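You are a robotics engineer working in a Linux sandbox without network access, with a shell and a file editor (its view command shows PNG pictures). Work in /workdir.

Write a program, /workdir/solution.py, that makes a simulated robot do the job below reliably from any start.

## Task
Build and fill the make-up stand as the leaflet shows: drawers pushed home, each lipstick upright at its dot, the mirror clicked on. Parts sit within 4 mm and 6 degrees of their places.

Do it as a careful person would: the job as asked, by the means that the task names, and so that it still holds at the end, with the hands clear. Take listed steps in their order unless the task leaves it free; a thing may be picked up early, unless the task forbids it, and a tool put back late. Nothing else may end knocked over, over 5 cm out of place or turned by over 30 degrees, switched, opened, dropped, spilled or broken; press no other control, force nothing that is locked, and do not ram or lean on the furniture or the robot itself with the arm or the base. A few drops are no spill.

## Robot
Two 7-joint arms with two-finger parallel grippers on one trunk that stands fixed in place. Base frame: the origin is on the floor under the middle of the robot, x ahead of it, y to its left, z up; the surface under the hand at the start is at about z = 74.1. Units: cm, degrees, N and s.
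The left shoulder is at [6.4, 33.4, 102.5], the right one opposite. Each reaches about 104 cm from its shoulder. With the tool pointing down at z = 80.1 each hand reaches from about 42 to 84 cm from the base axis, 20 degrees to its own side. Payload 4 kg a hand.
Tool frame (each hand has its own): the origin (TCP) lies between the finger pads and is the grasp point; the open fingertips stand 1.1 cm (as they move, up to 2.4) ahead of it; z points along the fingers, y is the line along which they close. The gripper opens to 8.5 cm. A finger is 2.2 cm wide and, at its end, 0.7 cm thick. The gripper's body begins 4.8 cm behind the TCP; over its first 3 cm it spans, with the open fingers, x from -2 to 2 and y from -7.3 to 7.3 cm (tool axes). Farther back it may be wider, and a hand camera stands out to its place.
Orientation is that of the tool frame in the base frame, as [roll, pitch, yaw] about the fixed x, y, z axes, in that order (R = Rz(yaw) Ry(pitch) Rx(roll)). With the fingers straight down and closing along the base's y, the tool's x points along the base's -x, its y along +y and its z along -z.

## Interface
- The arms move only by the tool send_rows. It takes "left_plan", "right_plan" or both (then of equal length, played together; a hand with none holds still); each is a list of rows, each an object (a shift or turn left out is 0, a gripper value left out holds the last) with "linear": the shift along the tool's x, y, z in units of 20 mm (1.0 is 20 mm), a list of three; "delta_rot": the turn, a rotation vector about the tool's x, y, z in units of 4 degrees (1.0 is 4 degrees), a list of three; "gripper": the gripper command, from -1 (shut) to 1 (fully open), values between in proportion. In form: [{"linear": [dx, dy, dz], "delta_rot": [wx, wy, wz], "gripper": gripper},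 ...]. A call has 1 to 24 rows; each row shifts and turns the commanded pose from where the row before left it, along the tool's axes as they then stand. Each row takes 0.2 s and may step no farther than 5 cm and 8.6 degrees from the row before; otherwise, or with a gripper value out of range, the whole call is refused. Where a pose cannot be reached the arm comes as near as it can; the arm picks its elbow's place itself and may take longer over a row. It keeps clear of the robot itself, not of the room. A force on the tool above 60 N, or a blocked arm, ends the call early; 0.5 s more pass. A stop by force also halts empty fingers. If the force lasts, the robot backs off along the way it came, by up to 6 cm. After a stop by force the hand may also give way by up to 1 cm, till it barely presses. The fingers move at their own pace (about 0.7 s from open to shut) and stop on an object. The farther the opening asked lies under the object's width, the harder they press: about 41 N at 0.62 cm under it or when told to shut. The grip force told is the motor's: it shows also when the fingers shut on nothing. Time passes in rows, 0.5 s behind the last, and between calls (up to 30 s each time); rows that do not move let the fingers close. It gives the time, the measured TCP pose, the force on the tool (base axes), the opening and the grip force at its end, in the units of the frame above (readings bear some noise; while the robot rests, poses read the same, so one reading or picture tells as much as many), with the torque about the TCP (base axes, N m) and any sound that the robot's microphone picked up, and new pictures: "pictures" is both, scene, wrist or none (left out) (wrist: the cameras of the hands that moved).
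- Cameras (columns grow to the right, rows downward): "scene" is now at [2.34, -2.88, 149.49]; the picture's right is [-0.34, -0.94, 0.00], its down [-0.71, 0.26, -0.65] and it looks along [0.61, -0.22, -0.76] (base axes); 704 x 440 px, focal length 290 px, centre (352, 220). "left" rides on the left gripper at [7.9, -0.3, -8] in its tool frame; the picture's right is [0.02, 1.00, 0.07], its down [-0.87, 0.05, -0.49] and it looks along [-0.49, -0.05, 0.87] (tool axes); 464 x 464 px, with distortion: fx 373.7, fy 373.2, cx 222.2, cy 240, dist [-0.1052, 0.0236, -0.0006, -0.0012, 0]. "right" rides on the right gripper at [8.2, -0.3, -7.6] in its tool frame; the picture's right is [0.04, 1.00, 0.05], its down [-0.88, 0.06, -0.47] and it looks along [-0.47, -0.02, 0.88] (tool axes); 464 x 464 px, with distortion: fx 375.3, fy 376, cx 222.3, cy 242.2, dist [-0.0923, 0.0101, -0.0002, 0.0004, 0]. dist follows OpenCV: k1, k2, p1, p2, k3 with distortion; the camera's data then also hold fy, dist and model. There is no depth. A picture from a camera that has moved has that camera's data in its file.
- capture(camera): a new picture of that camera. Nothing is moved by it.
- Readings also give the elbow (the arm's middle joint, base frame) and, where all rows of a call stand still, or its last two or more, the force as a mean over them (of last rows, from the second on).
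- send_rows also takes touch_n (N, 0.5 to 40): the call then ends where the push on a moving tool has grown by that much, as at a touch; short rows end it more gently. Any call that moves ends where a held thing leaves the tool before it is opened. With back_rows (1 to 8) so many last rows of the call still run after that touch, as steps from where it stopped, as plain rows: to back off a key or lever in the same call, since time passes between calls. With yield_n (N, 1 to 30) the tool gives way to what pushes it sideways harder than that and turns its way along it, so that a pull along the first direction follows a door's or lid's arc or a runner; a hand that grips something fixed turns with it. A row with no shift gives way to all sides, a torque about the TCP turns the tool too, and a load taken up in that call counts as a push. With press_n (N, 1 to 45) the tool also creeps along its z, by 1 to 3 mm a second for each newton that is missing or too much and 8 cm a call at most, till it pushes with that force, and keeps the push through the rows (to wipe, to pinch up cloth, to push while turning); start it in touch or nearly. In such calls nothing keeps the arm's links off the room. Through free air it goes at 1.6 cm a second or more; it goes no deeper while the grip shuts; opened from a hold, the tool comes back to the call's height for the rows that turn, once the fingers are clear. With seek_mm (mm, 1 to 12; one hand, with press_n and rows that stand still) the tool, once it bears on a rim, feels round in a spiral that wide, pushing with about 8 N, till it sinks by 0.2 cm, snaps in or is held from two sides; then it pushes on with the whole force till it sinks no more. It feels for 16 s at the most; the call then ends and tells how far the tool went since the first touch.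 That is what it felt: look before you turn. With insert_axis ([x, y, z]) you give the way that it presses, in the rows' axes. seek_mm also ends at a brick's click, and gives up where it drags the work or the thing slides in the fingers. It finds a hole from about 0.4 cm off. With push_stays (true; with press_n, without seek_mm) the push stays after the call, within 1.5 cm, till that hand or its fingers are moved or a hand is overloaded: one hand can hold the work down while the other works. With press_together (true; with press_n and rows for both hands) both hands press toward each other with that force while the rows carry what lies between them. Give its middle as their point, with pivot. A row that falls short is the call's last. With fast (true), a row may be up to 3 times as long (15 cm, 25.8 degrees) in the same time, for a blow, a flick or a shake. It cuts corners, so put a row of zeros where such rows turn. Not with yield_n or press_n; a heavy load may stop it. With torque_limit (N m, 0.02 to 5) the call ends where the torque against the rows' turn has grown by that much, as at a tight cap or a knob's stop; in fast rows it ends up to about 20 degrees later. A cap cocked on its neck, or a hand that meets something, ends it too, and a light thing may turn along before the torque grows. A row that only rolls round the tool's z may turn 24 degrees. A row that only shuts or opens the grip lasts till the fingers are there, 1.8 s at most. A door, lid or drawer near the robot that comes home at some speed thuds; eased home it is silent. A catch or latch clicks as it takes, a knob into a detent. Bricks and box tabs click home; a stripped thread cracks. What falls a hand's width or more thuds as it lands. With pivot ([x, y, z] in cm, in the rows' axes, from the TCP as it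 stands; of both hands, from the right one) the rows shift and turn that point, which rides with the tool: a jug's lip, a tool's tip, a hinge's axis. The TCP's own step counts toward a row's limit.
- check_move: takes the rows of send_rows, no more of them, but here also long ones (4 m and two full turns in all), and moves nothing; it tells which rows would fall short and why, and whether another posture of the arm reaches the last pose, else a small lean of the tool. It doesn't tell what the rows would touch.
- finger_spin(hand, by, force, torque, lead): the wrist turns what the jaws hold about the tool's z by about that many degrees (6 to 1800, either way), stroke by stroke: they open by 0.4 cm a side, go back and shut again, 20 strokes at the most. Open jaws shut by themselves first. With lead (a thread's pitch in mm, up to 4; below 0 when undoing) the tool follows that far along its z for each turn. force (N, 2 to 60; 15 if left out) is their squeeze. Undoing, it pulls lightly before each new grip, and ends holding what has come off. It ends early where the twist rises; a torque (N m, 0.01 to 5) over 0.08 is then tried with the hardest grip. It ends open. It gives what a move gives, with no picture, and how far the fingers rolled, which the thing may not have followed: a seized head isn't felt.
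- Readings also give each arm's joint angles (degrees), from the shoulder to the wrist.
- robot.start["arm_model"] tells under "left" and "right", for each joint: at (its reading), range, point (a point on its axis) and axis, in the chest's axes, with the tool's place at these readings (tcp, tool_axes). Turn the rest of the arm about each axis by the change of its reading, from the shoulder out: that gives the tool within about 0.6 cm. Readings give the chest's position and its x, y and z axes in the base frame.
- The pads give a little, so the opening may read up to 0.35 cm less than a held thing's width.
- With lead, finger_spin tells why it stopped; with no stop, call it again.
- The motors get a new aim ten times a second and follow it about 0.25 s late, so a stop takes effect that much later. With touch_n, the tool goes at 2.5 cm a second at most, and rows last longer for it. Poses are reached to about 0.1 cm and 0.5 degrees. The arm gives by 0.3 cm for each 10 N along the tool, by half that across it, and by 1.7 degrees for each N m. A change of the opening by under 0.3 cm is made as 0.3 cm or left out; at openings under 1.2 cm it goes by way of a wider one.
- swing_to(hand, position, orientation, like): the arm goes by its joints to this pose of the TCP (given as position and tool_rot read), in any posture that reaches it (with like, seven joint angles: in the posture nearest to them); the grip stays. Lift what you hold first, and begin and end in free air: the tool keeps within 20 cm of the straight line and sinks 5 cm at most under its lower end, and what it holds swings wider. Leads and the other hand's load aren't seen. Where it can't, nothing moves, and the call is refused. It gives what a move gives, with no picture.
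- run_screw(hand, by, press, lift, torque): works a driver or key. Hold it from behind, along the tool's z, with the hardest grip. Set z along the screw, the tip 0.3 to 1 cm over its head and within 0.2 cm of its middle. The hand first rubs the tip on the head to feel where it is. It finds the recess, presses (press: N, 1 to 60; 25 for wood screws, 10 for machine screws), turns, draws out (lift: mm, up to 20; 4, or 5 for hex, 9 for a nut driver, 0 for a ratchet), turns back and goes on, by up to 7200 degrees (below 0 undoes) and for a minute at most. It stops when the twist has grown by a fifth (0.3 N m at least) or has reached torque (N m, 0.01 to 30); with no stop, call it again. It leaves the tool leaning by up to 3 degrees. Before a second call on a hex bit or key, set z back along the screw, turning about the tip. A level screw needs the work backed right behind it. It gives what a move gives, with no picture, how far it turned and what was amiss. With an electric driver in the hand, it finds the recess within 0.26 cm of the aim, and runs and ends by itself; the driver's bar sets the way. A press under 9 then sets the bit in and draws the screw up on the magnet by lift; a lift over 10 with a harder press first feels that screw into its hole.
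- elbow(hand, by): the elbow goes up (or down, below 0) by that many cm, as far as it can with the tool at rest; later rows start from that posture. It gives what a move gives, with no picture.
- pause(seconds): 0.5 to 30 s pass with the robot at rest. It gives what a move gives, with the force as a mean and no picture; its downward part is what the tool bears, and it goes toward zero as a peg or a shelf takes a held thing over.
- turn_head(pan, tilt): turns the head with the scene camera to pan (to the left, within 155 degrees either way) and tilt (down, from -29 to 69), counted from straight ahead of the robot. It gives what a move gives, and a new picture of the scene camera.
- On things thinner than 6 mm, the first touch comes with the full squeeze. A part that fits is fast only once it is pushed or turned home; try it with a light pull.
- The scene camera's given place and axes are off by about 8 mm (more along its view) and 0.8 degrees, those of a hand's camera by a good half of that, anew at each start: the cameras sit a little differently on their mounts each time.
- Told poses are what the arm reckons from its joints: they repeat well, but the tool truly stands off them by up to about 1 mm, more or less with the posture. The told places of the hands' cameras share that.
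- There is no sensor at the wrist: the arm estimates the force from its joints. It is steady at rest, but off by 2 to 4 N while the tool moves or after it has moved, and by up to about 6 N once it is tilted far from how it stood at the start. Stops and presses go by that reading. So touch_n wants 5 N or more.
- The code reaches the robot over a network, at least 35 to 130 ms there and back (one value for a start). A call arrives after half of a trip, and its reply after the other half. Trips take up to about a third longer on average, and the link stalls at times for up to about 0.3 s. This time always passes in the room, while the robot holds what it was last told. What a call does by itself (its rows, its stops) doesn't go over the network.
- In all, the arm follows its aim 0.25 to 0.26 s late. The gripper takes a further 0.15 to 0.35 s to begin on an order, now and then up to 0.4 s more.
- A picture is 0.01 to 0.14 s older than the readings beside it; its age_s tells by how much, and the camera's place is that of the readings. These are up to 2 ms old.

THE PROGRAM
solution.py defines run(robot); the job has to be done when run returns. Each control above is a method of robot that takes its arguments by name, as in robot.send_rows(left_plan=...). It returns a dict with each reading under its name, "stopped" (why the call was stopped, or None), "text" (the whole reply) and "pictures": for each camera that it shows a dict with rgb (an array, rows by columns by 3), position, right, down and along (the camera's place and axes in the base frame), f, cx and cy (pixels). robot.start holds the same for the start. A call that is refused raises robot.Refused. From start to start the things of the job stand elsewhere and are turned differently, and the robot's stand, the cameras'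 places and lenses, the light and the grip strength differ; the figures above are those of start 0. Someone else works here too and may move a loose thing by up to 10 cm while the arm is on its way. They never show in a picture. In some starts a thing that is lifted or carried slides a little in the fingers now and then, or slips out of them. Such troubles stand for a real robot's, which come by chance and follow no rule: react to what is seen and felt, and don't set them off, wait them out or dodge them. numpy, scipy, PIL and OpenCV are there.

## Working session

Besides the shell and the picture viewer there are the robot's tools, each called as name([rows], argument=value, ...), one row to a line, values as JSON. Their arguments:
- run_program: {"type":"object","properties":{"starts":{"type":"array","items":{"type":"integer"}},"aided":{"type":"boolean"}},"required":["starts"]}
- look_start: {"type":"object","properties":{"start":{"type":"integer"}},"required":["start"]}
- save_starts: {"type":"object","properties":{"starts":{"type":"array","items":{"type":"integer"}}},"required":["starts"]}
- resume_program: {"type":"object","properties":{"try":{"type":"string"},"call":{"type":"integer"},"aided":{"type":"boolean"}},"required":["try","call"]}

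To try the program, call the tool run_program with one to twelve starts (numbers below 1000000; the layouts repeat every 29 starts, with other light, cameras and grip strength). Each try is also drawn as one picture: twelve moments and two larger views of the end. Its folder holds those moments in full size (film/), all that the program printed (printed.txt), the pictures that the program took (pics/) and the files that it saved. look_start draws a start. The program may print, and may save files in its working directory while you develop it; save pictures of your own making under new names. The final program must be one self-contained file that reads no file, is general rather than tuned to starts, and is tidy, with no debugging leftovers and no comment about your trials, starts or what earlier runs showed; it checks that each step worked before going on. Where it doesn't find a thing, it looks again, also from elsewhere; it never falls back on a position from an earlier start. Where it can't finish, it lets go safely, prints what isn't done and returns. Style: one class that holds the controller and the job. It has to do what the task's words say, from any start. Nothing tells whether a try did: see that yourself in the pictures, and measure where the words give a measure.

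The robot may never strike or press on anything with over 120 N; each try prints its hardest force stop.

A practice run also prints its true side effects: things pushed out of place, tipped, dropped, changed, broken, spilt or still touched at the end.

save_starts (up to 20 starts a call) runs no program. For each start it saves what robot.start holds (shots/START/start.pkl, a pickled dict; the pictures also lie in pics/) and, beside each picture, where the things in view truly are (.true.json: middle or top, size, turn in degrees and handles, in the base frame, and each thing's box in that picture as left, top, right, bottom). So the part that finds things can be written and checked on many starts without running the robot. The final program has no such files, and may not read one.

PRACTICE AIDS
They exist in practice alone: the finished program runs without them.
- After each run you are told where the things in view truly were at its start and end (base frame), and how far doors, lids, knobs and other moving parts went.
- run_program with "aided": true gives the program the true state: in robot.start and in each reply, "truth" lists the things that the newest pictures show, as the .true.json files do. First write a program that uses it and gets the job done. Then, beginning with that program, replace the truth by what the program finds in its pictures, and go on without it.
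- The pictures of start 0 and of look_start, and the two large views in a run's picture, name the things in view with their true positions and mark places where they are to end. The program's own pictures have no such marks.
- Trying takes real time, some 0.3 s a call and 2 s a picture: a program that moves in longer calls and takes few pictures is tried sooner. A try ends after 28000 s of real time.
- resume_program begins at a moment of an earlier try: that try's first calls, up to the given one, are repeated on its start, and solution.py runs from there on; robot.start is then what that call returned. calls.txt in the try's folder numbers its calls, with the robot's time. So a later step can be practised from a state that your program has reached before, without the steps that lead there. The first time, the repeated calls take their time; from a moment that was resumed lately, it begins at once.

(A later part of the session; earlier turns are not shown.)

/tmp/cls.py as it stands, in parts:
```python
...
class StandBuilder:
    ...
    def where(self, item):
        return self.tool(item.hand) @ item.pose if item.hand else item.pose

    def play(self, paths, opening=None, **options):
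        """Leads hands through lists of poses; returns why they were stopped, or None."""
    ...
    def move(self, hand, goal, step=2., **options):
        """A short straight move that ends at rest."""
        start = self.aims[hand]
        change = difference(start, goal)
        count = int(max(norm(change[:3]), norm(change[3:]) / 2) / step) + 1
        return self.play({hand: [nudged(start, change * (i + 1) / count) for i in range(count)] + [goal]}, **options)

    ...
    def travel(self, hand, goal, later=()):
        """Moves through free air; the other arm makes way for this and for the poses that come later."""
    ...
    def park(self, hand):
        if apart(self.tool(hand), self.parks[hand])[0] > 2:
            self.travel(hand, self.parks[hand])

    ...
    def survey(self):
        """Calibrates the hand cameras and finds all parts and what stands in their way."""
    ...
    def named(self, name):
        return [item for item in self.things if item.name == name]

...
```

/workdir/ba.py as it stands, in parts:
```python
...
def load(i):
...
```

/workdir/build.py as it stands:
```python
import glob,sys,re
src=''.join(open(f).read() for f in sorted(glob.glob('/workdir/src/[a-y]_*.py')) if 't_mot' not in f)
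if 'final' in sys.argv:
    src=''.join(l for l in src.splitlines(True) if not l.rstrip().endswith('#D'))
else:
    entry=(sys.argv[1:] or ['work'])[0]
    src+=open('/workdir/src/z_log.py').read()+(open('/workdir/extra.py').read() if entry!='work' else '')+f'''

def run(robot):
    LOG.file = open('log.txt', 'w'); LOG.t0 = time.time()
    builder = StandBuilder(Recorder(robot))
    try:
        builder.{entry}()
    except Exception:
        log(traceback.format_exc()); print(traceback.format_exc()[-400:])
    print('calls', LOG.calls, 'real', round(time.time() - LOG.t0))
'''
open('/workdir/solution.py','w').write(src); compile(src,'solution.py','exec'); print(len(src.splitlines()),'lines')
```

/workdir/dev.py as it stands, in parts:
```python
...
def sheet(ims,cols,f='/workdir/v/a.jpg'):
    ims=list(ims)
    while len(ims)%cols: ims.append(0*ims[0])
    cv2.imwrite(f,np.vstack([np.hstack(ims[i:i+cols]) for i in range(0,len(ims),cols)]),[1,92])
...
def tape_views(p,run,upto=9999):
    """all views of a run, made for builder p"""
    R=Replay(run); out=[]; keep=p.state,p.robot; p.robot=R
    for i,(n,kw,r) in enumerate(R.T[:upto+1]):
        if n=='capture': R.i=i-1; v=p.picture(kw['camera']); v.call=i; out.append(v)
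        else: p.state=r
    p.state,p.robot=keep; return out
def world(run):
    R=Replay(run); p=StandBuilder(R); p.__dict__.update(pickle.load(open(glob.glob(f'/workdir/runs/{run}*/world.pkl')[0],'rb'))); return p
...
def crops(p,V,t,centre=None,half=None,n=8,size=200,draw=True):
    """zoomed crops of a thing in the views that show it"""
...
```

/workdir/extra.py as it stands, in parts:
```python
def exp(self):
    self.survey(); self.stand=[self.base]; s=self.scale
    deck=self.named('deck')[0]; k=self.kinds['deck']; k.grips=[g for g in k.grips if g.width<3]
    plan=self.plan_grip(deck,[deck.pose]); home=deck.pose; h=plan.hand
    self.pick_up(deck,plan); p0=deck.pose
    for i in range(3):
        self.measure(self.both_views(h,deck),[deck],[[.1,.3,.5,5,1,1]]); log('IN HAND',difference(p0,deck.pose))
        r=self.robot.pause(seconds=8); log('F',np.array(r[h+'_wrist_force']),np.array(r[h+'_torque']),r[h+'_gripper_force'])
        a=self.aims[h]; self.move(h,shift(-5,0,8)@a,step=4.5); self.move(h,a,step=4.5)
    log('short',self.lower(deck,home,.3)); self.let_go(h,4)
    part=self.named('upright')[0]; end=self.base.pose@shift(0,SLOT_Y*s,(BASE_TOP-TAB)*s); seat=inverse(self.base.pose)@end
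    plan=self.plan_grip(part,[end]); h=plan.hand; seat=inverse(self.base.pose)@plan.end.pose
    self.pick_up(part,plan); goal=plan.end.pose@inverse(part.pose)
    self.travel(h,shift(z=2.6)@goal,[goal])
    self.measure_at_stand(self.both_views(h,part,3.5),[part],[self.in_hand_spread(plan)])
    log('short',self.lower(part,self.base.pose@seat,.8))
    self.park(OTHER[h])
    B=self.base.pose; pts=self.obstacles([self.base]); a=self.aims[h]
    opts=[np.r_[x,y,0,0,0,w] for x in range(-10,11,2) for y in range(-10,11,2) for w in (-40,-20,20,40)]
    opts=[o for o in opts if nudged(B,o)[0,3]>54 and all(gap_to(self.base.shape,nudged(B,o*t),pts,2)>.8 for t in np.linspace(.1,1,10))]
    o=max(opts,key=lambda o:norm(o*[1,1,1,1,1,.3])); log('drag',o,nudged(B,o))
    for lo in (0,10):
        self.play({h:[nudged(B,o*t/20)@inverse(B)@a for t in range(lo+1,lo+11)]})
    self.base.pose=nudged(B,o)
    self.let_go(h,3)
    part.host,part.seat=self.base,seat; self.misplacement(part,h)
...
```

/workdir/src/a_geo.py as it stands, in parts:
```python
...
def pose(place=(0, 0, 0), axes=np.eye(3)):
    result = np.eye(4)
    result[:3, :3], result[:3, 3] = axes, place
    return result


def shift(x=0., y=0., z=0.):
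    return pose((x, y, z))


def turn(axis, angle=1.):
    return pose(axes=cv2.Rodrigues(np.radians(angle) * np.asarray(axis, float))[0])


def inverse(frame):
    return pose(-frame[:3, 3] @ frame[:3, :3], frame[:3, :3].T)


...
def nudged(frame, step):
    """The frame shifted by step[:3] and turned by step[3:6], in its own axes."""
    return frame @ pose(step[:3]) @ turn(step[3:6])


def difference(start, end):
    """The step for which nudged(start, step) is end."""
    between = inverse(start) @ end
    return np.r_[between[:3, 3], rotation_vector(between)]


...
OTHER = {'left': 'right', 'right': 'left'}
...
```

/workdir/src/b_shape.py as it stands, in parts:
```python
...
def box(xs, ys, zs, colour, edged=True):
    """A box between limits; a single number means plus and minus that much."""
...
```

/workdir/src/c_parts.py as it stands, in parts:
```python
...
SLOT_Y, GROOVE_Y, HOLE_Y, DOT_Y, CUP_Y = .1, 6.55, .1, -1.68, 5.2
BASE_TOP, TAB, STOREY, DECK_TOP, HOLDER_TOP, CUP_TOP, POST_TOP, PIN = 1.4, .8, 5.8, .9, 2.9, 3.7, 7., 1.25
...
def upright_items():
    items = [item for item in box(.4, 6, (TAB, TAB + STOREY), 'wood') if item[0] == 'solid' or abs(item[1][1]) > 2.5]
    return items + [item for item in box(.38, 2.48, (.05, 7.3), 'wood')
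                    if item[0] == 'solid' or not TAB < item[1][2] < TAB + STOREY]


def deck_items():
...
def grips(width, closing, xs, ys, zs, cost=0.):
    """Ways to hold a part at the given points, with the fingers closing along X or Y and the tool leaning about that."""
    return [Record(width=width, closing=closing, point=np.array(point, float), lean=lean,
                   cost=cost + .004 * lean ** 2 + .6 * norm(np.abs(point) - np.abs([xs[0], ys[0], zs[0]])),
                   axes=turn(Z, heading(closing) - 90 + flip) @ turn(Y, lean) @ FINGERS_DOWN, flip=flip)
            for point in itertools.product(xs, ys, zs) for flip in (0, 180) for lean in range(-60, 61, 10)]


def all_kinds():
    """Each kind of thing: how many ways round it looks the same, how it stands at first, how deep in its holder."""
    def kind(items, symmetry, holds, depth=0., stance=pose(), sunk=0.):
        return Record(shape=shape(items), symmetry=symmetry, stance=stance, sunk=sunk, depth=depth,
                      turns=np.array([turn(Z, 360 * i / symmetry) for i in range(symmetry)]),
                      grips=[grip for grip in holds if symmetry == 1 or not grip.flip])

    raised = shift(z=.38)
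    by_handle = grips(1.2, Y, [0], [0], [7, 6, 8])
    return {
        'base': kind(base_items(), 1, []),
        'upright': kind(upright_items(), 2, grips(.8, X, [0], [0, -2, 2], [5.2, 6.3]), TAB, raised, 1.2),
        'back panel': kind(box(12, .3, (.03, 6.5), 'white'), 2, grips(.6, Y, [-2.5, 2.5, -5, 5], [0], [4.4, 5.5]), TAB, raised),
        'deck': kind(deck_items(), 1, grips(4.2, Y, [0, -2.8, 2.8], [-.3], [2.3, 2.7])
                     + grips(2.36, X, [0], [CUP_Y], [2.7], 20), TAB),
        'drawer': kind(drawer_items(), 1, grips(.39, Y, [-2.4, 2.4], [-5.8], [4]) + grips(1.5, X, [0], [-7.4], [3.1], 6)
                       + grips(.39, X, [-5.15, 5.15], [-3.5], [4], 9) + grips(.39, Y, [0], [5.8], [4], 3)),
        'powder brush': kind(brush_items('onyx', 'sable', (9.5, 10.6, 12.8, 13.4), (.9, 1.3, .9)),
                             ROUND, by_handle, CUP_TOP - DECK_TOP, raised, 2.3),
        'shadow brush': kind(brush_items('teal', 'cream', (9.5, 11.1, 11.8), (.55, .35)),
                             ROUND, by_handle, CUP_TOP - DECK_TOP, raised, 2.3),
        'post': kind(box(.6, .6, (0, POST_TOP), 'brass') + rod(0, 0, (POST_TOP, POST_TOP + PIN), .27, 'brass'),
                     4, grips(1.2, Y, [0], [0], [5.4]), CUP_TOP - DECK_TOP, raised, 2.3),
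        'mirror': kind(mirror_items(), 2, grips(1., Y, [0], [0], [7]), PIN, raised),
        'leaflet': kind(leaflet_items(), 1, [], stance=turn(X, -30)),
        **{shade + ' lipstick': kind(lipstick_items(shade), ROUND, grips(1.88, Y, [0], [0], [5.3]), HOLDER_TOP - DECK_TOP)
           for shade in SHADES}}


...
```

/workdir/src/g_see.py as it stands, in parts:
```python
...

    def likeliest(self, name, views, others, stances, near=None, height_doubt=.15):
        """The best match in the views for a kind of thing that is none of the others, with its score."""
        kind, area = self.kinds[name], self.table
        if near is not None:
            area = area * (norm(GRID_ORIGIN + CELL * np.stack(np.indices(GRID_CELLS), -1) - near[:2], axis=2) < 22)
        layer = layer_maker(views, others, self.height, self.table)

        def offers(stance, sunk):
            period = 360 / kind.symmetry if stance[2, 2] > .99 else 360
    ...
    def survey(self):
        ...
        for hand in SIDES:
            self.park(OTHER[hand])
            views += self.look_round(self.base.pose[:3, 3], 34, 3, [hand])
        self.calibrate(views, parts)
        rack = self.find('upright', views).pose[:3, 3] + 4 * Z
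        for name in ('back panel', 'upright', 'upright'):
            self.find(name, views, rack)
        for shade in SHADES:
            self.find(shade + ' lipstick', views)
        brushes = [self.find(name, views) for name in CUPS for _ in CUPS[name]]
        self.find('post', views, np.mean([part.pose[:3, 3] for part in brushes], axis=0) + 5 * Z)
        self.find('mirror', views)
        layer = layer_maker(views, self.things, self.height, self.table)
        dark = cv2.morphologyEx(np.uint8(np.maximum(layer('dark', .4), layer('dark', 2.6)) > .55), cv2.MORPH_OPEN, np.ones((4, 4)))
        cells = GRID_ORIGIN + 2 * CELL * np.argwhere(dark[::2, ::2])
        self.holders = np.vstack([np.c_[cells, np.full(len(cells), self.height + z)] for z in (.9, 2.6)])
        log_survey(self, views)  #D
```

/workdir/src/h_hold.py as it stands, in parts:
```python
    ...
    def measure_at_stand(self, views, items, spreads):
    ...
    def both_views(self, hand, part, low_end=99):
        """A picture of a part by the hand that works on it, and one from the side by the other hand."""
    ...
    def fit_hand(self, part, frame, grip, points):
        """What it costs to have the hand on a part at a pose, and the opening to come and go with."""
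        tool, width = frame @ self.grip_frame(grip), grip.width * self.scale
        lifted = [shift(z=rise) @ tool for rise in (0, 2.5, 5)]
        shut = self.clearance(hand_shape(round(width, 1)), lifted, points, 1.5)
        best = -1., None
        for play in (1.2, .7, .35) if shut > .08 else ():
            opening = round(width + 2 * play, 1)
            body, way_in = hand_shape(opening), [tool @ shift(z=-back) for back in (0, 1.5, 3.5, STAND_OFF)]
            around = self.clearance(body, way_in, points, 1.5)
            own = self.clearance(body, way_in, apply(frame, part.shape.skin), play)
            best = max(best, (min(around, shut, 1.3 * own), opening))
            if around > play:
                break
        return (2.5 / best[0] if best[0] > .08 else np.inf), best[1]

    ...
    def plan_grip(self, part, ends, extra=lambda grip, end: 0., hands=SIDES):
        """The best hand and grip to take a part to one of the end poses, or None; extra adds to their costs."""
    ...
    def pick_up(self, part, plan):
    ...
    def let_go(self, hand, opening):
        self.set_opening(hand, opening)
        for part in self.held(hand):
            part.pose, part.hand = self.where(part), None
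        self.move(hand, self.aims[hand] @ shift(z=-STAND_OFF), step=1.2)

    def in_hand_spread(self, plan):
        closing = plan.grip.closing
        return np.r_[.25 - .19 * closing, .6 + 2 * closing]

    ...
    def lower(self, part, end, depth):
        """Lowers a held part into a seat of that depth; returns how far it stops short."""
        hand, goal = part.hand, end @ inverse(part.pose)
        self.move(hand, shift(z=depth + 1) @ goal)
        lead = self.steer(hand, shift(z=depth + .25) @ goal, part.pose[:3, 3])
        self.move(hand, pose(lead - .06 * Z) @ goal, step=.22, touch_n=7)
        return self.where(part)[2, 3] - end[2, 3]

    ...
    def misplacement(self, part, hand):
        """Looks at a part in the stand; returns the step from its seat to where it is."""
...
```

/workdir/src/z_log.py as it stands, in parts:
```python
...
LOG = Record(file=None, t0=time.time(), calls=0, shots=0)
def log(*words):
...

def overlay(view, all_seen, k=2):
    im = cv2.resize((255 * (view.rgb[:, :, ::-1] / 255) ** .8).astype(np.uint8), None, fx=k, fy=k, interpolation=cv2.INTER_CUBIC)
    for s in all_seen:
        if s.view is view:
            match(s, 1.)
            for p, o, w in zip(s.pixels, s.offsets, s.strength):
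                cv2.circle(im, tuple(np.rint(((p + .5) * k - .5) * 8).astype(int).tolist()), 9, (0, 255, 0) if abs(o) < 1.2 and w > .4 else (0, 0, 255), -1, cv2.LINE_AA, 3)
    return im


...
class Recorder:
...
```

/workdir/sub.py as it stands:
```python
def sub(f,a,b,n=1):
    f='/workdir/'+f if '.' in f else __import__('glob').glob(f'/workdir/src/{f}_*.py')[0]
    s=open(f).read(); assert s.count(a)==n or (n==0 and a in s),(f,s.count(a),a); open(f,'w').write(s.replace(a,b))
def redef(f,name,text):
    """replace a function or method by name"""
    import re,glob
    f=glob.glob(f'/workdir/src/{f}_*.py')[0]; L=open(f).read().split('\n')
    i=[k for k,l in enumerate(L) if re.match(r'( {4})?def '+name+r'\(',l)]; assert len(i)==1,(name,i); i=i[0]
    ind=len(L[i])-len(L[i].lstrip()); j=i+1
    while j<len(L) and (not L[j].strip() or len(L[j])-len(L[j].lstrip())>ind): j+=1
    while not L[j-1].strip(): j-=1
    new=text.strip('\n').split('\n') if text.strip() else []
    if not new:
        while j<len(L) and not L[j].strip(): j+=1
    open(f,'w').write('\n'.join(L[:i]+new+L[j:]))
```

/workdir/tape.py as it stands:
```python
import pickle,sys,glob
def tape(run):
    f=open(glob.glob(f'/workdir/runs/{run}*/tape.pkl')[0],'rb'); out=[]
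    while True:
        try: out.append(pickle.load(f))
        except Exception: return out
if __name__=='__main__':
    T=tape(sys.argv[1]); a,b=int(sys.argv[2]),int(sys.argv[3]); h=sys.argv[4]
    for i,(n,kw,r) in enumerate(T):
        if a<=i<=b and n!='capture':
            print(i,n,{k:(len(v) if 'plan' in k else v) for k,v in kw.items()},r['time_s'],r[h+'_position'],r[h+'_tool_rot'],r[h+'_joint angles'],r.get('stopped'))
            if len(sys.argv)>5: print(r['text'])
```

```bash
cd /workdir && for r in 14 24; do grep -v '   \. \|look_at\|^  ' runs/015_start$r/log.txt | tail -n +10 | sed 's/likeliest //; s/ lipstick//' | cut -d' ' -f1,3- | cut -c1-130 | tr '\n' '|'; echo; echo; done
```

```text
22 leaflet 0.81 6 [87.04 22.83 74.01]|38 calibrated 26.22 73.49 [0.39 -0.22 0.46 0.55 0.16 0.31] [0.02 0.04 0.31 0.31 -0.39 -0.43] 0.89 0.92|38 upright 0.82 1 [70.37 40.62 73.81]|38 back panel 0.87 1 [71.19 44.57 73.83]|38 upright 0.82 1 [70.72 38.14 73.82]|38 upright 0.80 1 [68.82 32.84 73.81]|38 ruby 0.57 1 [60.47 -44.82 73.4]|38 rose 0.66 1 [62.54 -16.17 73.52]|38 coral 0.51 19 [44.73 -29.9 73.52]|38 plum 0.57 1 [61.59 -32.33 73.51]|38 cocoa 0.59 1 [57.22 -19.86 73.53]|38 onyx 0.60 1 [49.17 -18.59 73.53]|38 powder brush 0.65 1 [42.16 -18.87 73.98]|38 powder brush 0.47 19 [40.19 -27.62 73.94]|38 shadow brush 0.61 1 [39.2 -31.97 73.94]|38 shadow brush 0.53 19 [41.22 -23.24 73.98]|38 post 0.46 19 [37.67 -38.34 73.85]|38 mirror 0.52 19 [54.78 41.91 73.93]|38 plan deck right [0 5.2 2.7] -20 cost 25.40 1.90 1.90 open 4.70 4.70|41 measure deck 0.90 [-0.01 0.04 -0.06 0.08 0.02 -0.01]|48 measure deck 0.85 [-0.01 0.01 0.03 -0.31 0.19 -0.02] [-0.03 -0.01 0.03 0.05 -0.03 0.04]|48 IN HAND [-0.01 0.01 0.03 -0.31 0.19 -0.02]|49 F [0.8 2.1 -5] [-0.38 0.14 -0.23] 37.00|53 measure deck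 0.84 [0 0 0 0.09 -0.01 0.01] [-0.02 0 0 0.05 -0.01 0.04]|53 IN HAND [-0.01 0.01 0.03 -0.22 0.18 -0.01]|54 F [0.2 0.2 -4.9] [-0.2 -0.08 -0.07] 37.10|58 measure deck 0.85 [0 0 0 0.11 0 0.02] [0.01 -0.01 0 0.01 -0.01 0.07]|58 IN HAND [-0.01 0.02 0.02 -0.11 0.18 0.01]|59 F [0.8 0.3 -5] [-0.16 -0.15 -0.15] 36.80|67 short 0.01|69 plan upright None|69 Traceback (most recent call last):|AttributeError: object has no attribute 'hand'||

72 calibrated 24.39 73.39 [-0.16 0.38 -0.84 -0.31 0.35 0.08] [-0.13 0.62 -0.3 -0.19 0.24 0.44] 0.85 0.89|72 base 0.83 6 [54.53 14.96 73.39]|72 deck 0.62 6 [79.17 -13.65 73.4]|72 drawer 0.77 6 [47.02 30.89 73.39]|72 drawer 0.74 6 [63.51 33.38 73.41]|72 leaflet 0.61 6 [79.27 40.59 73.76]|87 calibrated 24.39 73.39 [-0.16 0.38 -0.84 -0.3 0.37 0.07] [-0.13 0.61 -0.3 -0.21 0.23 0.42] 0.85 0.89|87 upright 0.73 1 [58.25 58.57 73.68]|87 back panel 0.82 1 [58.21 61.13 73.81]|87 upright 0.80 1 [64.25 51.79 73.76]|87 upright 0.68 1 [62.23 54.9 73.75]|87 ruby 0.53 19 [62.86 -33.58 73.39]|87 rose 0.60 1 [60.88 -3.24 73.41]|87 coral 0.60 1 [66.9 -28.49 73.38]|87 plum 0.54 19 [53.9 -3.79 73.44]|87 cocoa 0.53 19 [62.62 -16.6 73.4]|87 onyx 0.59 1 [60.71 -21.45 73.4]|87 powder brush 0.54 19 [45.31 -3.57 73.81]|87 powder brush 0.44 19 [46.36 -11.82 73.78]|91 powder brush 0.46 19 [46.34 -11.83 73.77]|91 shadow brush 0.54 19 [46.79 -15.95 73.88]|91 shadow brush 0.50 19 [45.78 -7.75 73.87]|91 post 0.51 19 [47.63 -21.91 73.68]|91 mirror 0.48 19 [39.47 40.84 73.69]|91 plan deck right [0 5.2 2.7] -10 cost 24.04 1.82 1.82 open 4.60 4.60|94 measure deck 0.88 [-0.03 0.04 -0.02 0.06 -0.02 0.04]|101 measure deck 0.82 [-0.03 0.02 0.03 -0.27 0.19 -0.14] [0.04 0.06 0.02 -0.05 0.04 0.08]|101 IN HAND [-0.03 0.02 0.03 -0.27 0.19 -0.14]|102 F [0.2 0.6 -3.9] [0.11 0.26 0] 51.20|106 measure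 deck 0.83 [0 0 0 0.08 0 0.04] [0.03 0.05 0.04 -0.07 0.04 0.1]|106 IN HAND [-0.02 0.02 0.03 -0.19 0.18 -0.1]|107 F [0.4 0.8 -6.1] [-0.08 0.34 -0.09] 50.30|111 measure deck 0.83 [0 0 0 0.1 -0.01 0.03] [0.03 0.03 0.04 -0.03 0.04 0.1]|111 IN HAND [-0.02 0.02 0.03 -0.08 0.17 -0.08]|112 F [0.5 1.1 -4.2] [-0.22 0.27 0.02] 51.30|120 short 0.02|122 plan upright None|122 Traceback (most recent call last):|AttributeError: object has no attribute 'hand'||
```

```bash
cd /workdir && python - <<'EOF'
from sub import *
sub('c',"""        'upright': kind(upright_items(), 2, grips(.8, X, [0], [0, -2, 2], [5.2, 6.3]), TAB, raised, 1.2),
        'back panel': kind(box(12, .3, (.03, 6.5), 'white'), 2, grips(.6, Y, [-2.5, 2.5, -5, 5], [0], [4.4, 5.5]), TAB, raised),
        'deck': kind(deck_items(), 1, grips(4.2, Y, [0, -2.8, 2.8], [-.3], [2.3, 2.7])
                     + grips(2.36, X, [0], [CUP_Y], [2.7], 20), TAB),
""","""        'upright': kind(upright_items(), 2, grips(.8, X, [0], [0, -2, 2, -4.6, 4.6], [5.2, 6.2])
                        + grips(.8, X, [0], [0], [6.95], 4) + grips(.8, X, [0], [0, -1.5, 1.5], [7.7], 14), TAB, raised, 1.2),
        'back panel': kind(box(12, .3, (.03, 6.5), 'white'), 2, grips(.6, Y, [-2.5, 2.5, -5, 5, -8, 8], [0], [4.4, 5.5]),
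                           TAB, raised),
        'deck': kind(deck_items(), 1, grips(4.2, Y, [0, -2.8, 2.8, -7, 7], [-.3], [2.3, 2.7])
                     + grips(2.36, X, [0], [CUP_Y], [2.7], 5), TAB),
""")
sub('h','(1.2, .7, .35)','(1.2, .7, .35, .17)')
sub('build.py','''    builder = StandBuilder(Recorder(robot))
''','''    if robot.start.get('time_s', 1) > 0:
        builder = StandBuilder.__new__(StandBuilder); path = open('/workdir/resume.txt').read().strip()
        builder.__dict__.update(pickle.load(open(path, 'rb')), robot=Recorder(robot)); log('resumed', path)
        LOG.calls = int(path.split('_')[-1][:-4]) if 'state_' in path else 0
    else:
        builder = StandBuilder(Recorder(robot))
''')
sub('build.py',"print(traceback.format_exc()[-400:])","print(traceback.format_exc()[-120:])")
sub('z','''def overlay(''','''def log_point(self, *words):
    if LOG.file:
        pickle.dump({k: v for k, v in self.__dict__.items() if k != 'robot'}, open(f'state_{LOG.calls}.pkl', 'wb')); log('POINT', *words)


def overlay(''')
s=open('extra.py').read()
a=s.index("    deck=self.named"); b=s.index("    part=self.named('upright')")
open('extra.py','w').write((s[:a]+s[b:]).replace("self.survey(); ",""))
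EOF
python build.py exp; echo /workdir/runs/015_start14/world.pkl > resume.txt; cat > /tmp/a.py <<'EOF'
from dev import *
ims=[]
for r,n in (('015_start14',38),('015_start24',91)):
    p=world(r); V=tape_views(p,r,n)
    for t in p.named('post'): ims+=crops(p,V,t,half=7)
sheet(ims,8)
EOF
python /tmp/a.py
```

```text
1495 lines
```

resume_program(try="015_start14", call=38)

```text
start 14: the program ran to its end; ended at 137 s after 27 calls; force stops 0; side effects: none; picture: runs/016_start14/film.png
truly, at the start (base frame, cm): make-up stand base middle [56.1, 1.5, 74.1], turned -20.0 degrees; upright panel middle [70.4, 40.5, 77.5], turned 79.0 degrees; upright panel middle [70.8, 38.0, 77.5], turned 75.0 degrees; upright panel middle [68.9, 32.7, 77.5], turned 79.0 degrees; white back panel middle [71.2, 44.4, 77.1], turned -11.0 degrees; pink drawer middle [46.7, 23.6, 76.2], turned -97.0 degrees; pink drawer middle [71.3, 16.8, 76.2], turned -164.0 degrees; top deck middle [85.2, -15.6, 75.3], turned 123.0 degrees; ruby lipstick middle [60.4, -44.9, 77.0], turned -110.0 degrees; rose lipstick middle [62.5, -16.3, 77.0], turned -115.0 degrees; coral lipstick middle [44.7, -30.0, 77.0], turned 61.0 degrees; plum lipstick middle [61.5, -32.4, 77.0], turned -134.0 degrees; cocoa lipstick middle [57.2, -19.9, 77.0], turned 51.0 degrees; onyx lipstick middle [49.1, -18.6, 77.0], turned 126.0 degrees; black powder brush middle [42.1, -18.9, 80.5], turned 159.0 degrees; teal shadow brush middle [41.1, -23.3, 79.7], turned -134.0 degrees
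truly, at the end (base frame, cm): make-up stand base middle [56.1, 1.4, 74.1], turned -20.0 degrees; upright panel middle [56.0, -4.8, 78.5], turned 20.0 degrees; upright panel middle [70.8, 38.1, 77.5], turned 75.0 degrees; upright panel middle [68.9, 32.7, 77.5], turned 79.0 degrees; white back panel middle [71.2, 44.5, 77.1], turned -11.0 degrees; pink drawer middle [46.7, 23.6, 76.2], turned -97.0 degrees; pink drawer middle [71.3, 16.8, 76.2], turned -164.0 degrees; top deck middle [85.2, -15.6, 75.3], turned 123.0 degrees; rose lipstick middle [62.5, -16.3, 77.0], turned -115.0 degrees; coral lipstick middle [44.7, -30.0, 77.0], turned 61.0 degrees; plum lipstick middle [61.5, -32.4, 77.0], turned -134.0 degrees; cocoa lipstick middle [57.2, -19.9, 77.0], turned 51.0 degrees; onyx lipstick middle [49.1, -18.6, 77.0], turned 126.0 degrees; black powder brush middle [42.1, -18.9, 80.5], turned 159.0 degrees; teal shadow brush middle [41.1, -23.3, 79.7], turned -134.0 degrees; teal shadow brush middle [39.1, -32.0, 79.7], turned -126.0 degrees
in measure_at_stand
    raise RuntimeError('the stand is not where it was')
RuntimeError: the stand is not where it was

calls 27 real 47
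```

View /workdir/v/a.jpg

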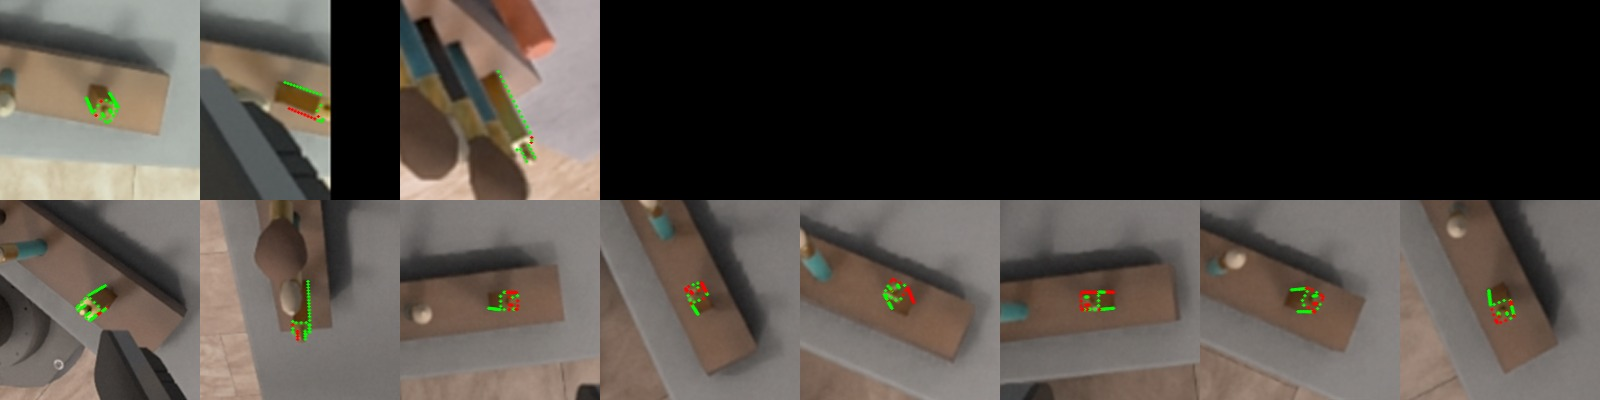

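```bash
cd /workdir && cut -c1-200 runs/016_start14/log.txt | cut -d' ' -f1,3- | head -36
```

```text
0 resumed /workdir/runs/015_start14/world.pkl
0 plan upright left [0 -2 5.2] 0 cost 12.72 11.07 0.45 open 1.10 3.20
1    . l 2 [39.93 44 109.91] err [-0.07 0 -0.09] 0.14 F [-0.4 -0.2 -2.7] open 1.08  
2    . l 14 [72.36 40.32 87.34] err [0.04 0.1 -0.08] 0.35 F [0.6 1.8 -1.2] open 1.08  
3 measure upright 0.93 [-0.01 0 0 0.04 -0.04 0.01]
4    . l 3 [72.36 40.28 84.88] err [0.04 0.08 -0.04] 0.40 F [0.9 0.3 0.1] open 1.08  
5    . l 4 [72.35 40.35 80.35] err [0.03 0.14 -0.07] 0.44 F [2.1 0.7 0.3] open 1.08 {'touch_n': 9} 
6    . l 2 [72.34 40.23 80.35] err [0.02 0.02 -0.07] 0.27 F [1.9 0.7 -1.1] open 0.79  
7    . l 7 [72.32 40.28 84.63] err [0 0.07 0.01] 0.27 F [0.2 1.1 -3.5] open 0.79  
9    . r 26 [40.06 -44.06 110] err [0.06 -0.06 0] 0.20 F [1.9 3.2 0.4] open 8.51  
10    . l 19 [55.51 -0.24 83.22] err [0.08 0.01 -0.01] 0.22 F [0.9 -1.8 -2.7] open 0.79  
10 look_at right 35.11
11    . r 16 [66.57 -17 90.42] err [0.03 0.05 0.11] 0.28 F [0.5 3.3 1.2] open 8.51  
13 measure upright 0.72 [-0.01 0.03 0.09 0.2 0.01 0.17] base 0.84 [0.04 0.06 -0.01 0.11 -0.05 0.03] [-0.04 -0.03 -0.03 -0.01 0.05 -0.03]
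14    . l 2 [55.57 -0.16 82.34] err [0.09 0.06 0.01] 0.19 F [1.5 -0.8 -2.5] open 0.79  
15    . l 3 [55.55 -0.26 81.56] err [0.07 -0.04 -0.02] 0.19 F [2.9 1.5 -1.5] open 0.79  
16    . l 2 [55.48 -0.13 81.57] err [0.07 0.07 -0.02] 0.19 F [3.1 0.1 -2.6] open 0.79  
17    . l 2 [55.48 -0.26 81.58] err [0.09 0.03 -0.02] 0.19 F [2 0.8 -2.9] open 0.79  
18    . l 7 [55.46 -0.24 81.14] err [0.07 0.05 0.65] 0.14 F [2.2 -0.4 -2.5] open 0.79 {'touch_n': 7} stopped in row 6 (left hand): the force on the tool changed by as much as was asked; the comman
18 short 0.61
19    . r 16 [40 -44.03 110.01] err [0 -0.03 0.01] 0.14 F [0.8 0.9 0.4] open 8.51  
19 drag [2 -6 0 0 0 40] [55.95 -4.75 73.47 0 -0.1 19.8]
20    . l 10 [56.04 -3.56 81.32] err [0.02 -0.04 0.18] 0.20 F [0.9 0.3 1.1] open 0.79  
21    . l 10 [56.65 -6.57 81.32] err [0.07 0 0.19] 0.18 F [-0.9 3.5 -0.2] open 0.79  
22    . l 2 [56.63 -6.58 81.31] err [0.05 -0.01 0.18] 0.18 F [-0.4 1.9 -4.1] open 2.99  
23    . l 7 [56.54 -6.55 88.22] err [-0.02 0.01 0.09] 0.36 F [-0.1 -0.5 -3.5] open 2.99  
23 look_at right 31.84
25    . r 28 [33.91 -8.29 103.17] err [0.1 0 0.1] 0.35 F [0.9 1.9 -0.2] open 8.51  
27 measure upright 0.72 [0.12 -0.04 -0.07 -0.25 -0.52 -0.52] base 0.15 [0.12 -0.13 0.02 0 0.02 -0.31] [0.03 -0.02 -0.02 0.06 0.06 0.03]
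27 Traceback (most recent call last):
 File "solution.py", line 1492, in run
   builder.exp()
   ~~~~~~~~~~~^^
 File "solution.py", line 1479, in exp
   part.host,part.seat=self.base,seat; self.misplacement(part,h)
                                       ~~~~~~~~~~~~~~~~~^^^^^^^^
```

```bash
cd /workdir && cat > extra.py <<'EOF'


def exp(self):
    self.stand=[self.base]; s=self.scale
    part=self.named('upright')[0]; end=self.base.pose@shift(0,SLOT_Y*s,(BASE_TOP-TAB)*s)
    plan=self.plan_grip(part,[end]); h=plan.hand; seat=inverse(self.base.pose)@plan.end.pose
    self.pick_up(part,plan); goal=plan.end.pose@inverse(part.pose)
    self.travel(h,shift(z=2.6)@goal,[goal])
    def meas():
        self.move(h,shift(z=2.2)@goal); self.measure_at_stand(self.both_views(h,part,3.5),[part],[self.in_hand_spread(plan)]); return self.base.pose@seat
    E=meas()
    for dx,dy in [(x,0) for x in (-.15,-.1,-.05,0,.05,.1,.15)]+[(0,y) for y in (-.2,-.1,.1,.2)]:
        sh=self.lower(part,E@shift(dx,dy),.8); log('X plain',dx,dy,difference(E,self.where(part))); self.move(h,shift(z=1.5)@goal)
    for mode in ('seek','wiggle'):
      for dx,dy,w in ((.15,0,0),(-.25,.1,0),(.1,.25,2)):
        E=meas(); E2=E@shift(dx,dy)@turn(Z,w); sh=self.lower(part,E2,.8); t0=self.state['time_s']; log('X',mode,dx,dy,difference(E,self.where(part)))
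        if mode=='seek':
            self.play({h:[self.aims[h]]*2},press_n=9,seek_mm=4); log('X',[l for l in self.state['text'].split('\n') if not l.startswith(('left_','right_','chest','head','time'))])
        else:
            g=E2@inverse(part.pose); a=self.aims[h]
            self.play({h:[shift(r*np.cos(i*.9),r*np.sin(i*.9),-.2-.005*i)@a for i,r in enumerate(np.r_[np.linspace(.08,.36,21),0,0])]})
            self.move(h,shift(z=-.06)@g,step=.22,touch_n=7)
        log('X   ->',difference(E,self.where(part)),self.state['time_s']-t0)
    E=meas()
    if self.lower(part,E,.8)>.2: self.play({h:[self.aims[h]]*2},press_n=9,seek_mm=4)
    self.park(OTHER[h])
    B=self.base.pose; a=E@inverse(part.pose); o=np.array([2,-6,0,0,0,40.]); log('X drag',nudged(B,o))
    for lo in (0,10):
        self.play({h:[nudged(B,o*t/20)@inverse(B)@a for t in range(lo+1,lo+11)]})
    self.base.pose=nudged(B,o)
    self.let_go(h,3)
    part.host,part.seat=self.base,seat; self.misplacement(part,h)
StandBuilder.exp=exp
EOF
python build.py exp
```

```text
1507 lines
```

resume_program(try="015_start14", call=38)

```text
start 14: the program ran to its end; ended at 303 s after 146 calls; force stops 0; side effects: none; picture: runs/017_start14/film.png
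truly, at the start (base frame, cm): make-up stand base middle [56.1, 1.5, 74.1], turned -20.0 degrees; upright panel middle [70.4, 40.5, 77.5], turned 79.0 degrees; upright panel middle [70.8, 38.0, 77.5], turned 75.0 degrees; upright panel middle [68.9, 32.7, 77.5], turned 79.0 degrees; white back panel middle [71.2, 44.4, 77.1], turned -11.0 degrees; pink drawer middle [46.7, 23.6, 76.2], turned -97.0 degrees; pink drawer middle [71.3, 16.8, 76.2], turned -164.0 degrees; top deck middle [85.2, -15.6, 75.3], turned 123.0 degrees; ruby lipstick middle [60.4, -44.9, 77.0], turned -110.0 degrees; rose lipstick middle [62.5, -16.3, 77.0], turned -115.0 degrees; coral lipstick middle [44.7, -30.0, 77.0], turned 61.0 degrees; plum lipstick middle [61.5, -32.4, 77.0], turned -134.0 degrees; cocoa lipstick middle [57.2, -19.9, 77.0], turned 51.0 degrees; onyx lipstick middle [49.1, -18.6, 77.0], turned 126.0 degrees; black powder brush middle [42.1, -18.9, 80.5], turned 159.0 degrees; teal shadow brush middle [41.1, -23.3, 79.7], turned -134.0 degrees
truly, at the end (base frame, cm): make-up stand base middle [56.2, -4.4, 74.1], turned 20.0 degrees; upright panel middle [56.2, -4.4, 77.7], turned 21.0 degrees; upright panel middle [70.8, 38.1, 77.5], turned 75.0 degrees; upright panel middle [68.9, 32.8, 77.5], turned 79.0 degrees; white back panel middle [71.2, 44.5, 77.1], turned -11.0 degrees; pink drawer middle [46.7, 23.6, 76.2], turned -97.0 degrees; pink drawer middle [71.3, 16.8, 76.2], turned -164.0 degrees; top deck middle [85.2, -15.6, 75.3], turned 123.0 degrees; rose lipstick middle [62.5, -16.3, 77.0], turned -115.0 degrees; coral lipstick middle [44.7, -30.0, 77.0], turned 61.0 degrees; plum lipstick middle [61.5, -32.4, 77.0], turned -134.0 degrees; cocoa lipstick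 middle [57.2, -19.9, 77.0], turned 51.0 degrees; onyx lipstick middle [49.1, -18.6, 77.0], turned 126.0 degrees; black powder brush middle [42.1, -18.9, 80.5], turned 159.0 degrees; teal shadow brush middle [41.1, -23.3, 79.7], turned -134.0 degrees; teal shadow brush middle [39.1, -32.0, 79.7], turned -126.0 degrees
calls 146 real 228
```

```bash
cd /workdir && grep 's X\|measure\|PLACED\|Error' runs/017_start14/log.txt | cut -d' ' -f1,3- | cut -c1-420; tail -9 runs/017_start14/log.txt | head -3
```

```text
3 measure upright 0.94 [-0.01 0.01 0 0.04 -0.12 0.07]
14 measure upright 0.68 [0.01 -0.03 0.1 0.31 -0.09 0] base 0.83 [0.04 0.05 -0.01 0.11 -0.07 -0.01] [-0.03 -0.01 -0.03 -0.02 0.03 -0.02]
20 X plain -0.15 0 [-0.14 0.02 0.04 0.23 -0.02 0.23]
27 X plain -0.10 0 [-0.12 0.05 0.57 0.03 0.08 0.23]
32 X plain -0.05 0 [-0.05 0 0.02 0.13 0.08 -0.17]
38 X plain 0 0 [-0.03 -0.06 0.59 0.03 0.08 -0.17]
45 X plain 0.05 0 [0.02 0.04 0.62 0.23 -0.32 0.23]
52 X plain 0.10 0 [0.02 0.05 0.56 0.03 0.18 -0.07]
56 X plain 0.15 0 [0.23 -0.06 0.81 -0.38 -0.12 -0.07]
61 X plain 0 -0.20 [0.05 -0.12 0.66 0.33 -0.02 0.03]
66 X plain 0 -0.10 [0 -0.06 0.59 -0.17 -0.12 0.13]
71 X plain 0 0.10 [-0.01 0.02 0.55 -0.07 -0.12 0.03]
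75 X plain 0 0.20 [0.09 0.1 0.67 0.03 -0.12 0.03]
79 measure upright 0.69 [0 0 0.06 0.39 0.07 -0.03] base 0.83 [-0.02 -0.01 0.01 0.09 0 0.09] [-0.03 0.01 -0.03 -0.04 0.03 -0.06]
83 X seek 0.15 0 [0.07 0.02 0.69 0.22 0.05 -0.09]
84    . l 2 [55.55 -0.11 80.54] err [0.01 0.06 -0.63] 0.17 F [0.3 -0.7 0.2] open 0.79 {'press_n': 9, 'seek_mm': 4} stopped in row 2 (left hand): it sank and bears again, or is held from two sides; the commanded pose is now the measured one
84 X ["left joints allow a turn about the tool's z of: [130.0, -280.0]", 'the left tool went since the first touch: [-0.02, 0.09, -0.64]', 'stopped in row 2 (left hand): it sank and bears again, or is held from two sides; the commanded pose is now the measured one']
84 X   -> [0.04 0.07 0.05 0.12 0.15 0.01] 2.80
87 measure upright 0.69 [0 0.03 -0.05 0.08 -0.02 0.02] base 0.84 [0.03 0.06 -0.02 0.01 -0.03 -0.02] [-0.02 0 -0.03 -0.01 0.03 -0.05]
90 X seek -0.25 0.10 [-0.22 0.1 -0.01 0.09 -0.03 0.05]
91 X ["left joints allow a turn about the tool's z of: [140.0, -280.0]", 'the left tool went since the first touch: [-0.08, -0.17, -0.32]']
91 X   -> [-0.14 -0.07 -0.3 0.2 -0.33 0.45] 17.10
94 measure upright 0.73 [-0.01 0.01 0.34 0.04 0.01 0.14] base 0.83 [-0.31 -0.11 0.01 0.05 0.02 1.09] [-0.03 0 -0.03 0.01 0.01 -0.07]
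100 X seek 0.10 0.25 [0.05 0.18 0.75 -0.32 0.47 2.89]
101    . l 2 [55.29 -0.11 80.17] err [-0.19 -0.11 -0.77] 2.15 F [0.8 1.2 -2.6] open 0.79 {'press_n': 9, 'seek_mm': 4} stopped in row 2 (left hand): it sank and bears again, or is held from two sides; the commanded pose is now the measured one
101 X ["left joints allow a turn about the tool's z of: [140.0, -280.0]", 'the left tool went since the first touch: [-0.18, -0.09, -0.79]', 'stopped in row 2 (left hand): it sank and bears again, or is held from two sides; the commanded pose is now the measured one']
101 X   -> [0.03 0.02 -0.02 -0.31 -0.03 0.8] 7.10
104 measure upright 0.73 [-0.01 0 0.05 0.1 0.08 0.02] base 0.84 [0.06 0.08 0.01 0 0.01 0.55] [-0.03 -0.01 -0.04 -0.02 0.01 -0.04]
107 X wiggle 0.15 0 [0.17 0.01 0.8 0.18 0.14 -0.23]
109 X   -> [0.18 0.01 0.05 -0.02 -0.06 0.18] 6.60
112 measure upright 0.75 [0.01 0.02 -0.01 0.02 -0.06 0] base 0.84 [0.15 -0.03 -0.02 -0.01 0.01 -0.22] [-0.01 -0.01 -0.03 -0.01 0.02 -0.03]
118 X wiggle -0.25 0.10 [-0.24 0.11 0.03 -0.18 -0.02 0.09]
120 X   -> [-0.16 0.03 0 -0.48 -0.02 0.09] 6.30
123 measure upright 0.74 [-0.01 0.05 0.03 0.23 -0.02 0.15] base 0.84 [-0.16 0.08 -0.01 0.02 0.01 -0.17] [-0.01 -0.02 -0.04 -0.02 0.03 -0.04]
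128 X wiggle 0.10 0.25 [0.05 0.23 0.78 0.04 -0.14 2.21]
130 X   -> [0.11 0.2 0.6 0.44 -0.34 2.12] 6.60
133 measure upright 0.73 [-0.01 0.01 -0.02 0.3 0.02 0.03] base 0.84 [0.2 0.07 0.01 0.01 -0.01 0.54] [-0.02 -0.02 -0.03 -0.01 0.01 -0.04]
137    . l 2 [55.67 -0.17 80.16] err [0.13 -0.11 -0.59] 0.24 F [1.6 -0.9 0] open 0.79 {'press_n': 9, 'seek_mm': 4} stopped in row 2 (left hand): it sank and bears again, or is held from two sides; the commanded pose is now the measured one
138 X drag [56.14 -4.6 73.44 0.2 -0.2 21.6]
146 measure upright 0.77 [0.02 0.2 0.03 0.15 0.67 -0.58] base 0.90 [0.16 0.22 0.05 -0.14 0.13 -1.67] [0.02 0 -0.01 0.03 0.1 -0.03]
146 PLACED upright [-0.08 0.02 -0.1 0.42 0.48 0.9]
138 213s X drag [56.14 -4.6 73.44 0.2 -0.2 21.6]
139 217s    . l 10 [56.2 -3.25 80.12] err [0.01 0.06 -0.01] 0.38 F [-1.8 0.6 -0.7] open 0.79  
140 221s    . l 10 [56.9 -6.27 80.09] err [0.08 0.06 -0.03] 0.29 F [0.9 2.1 0.9] open 0.79  
```

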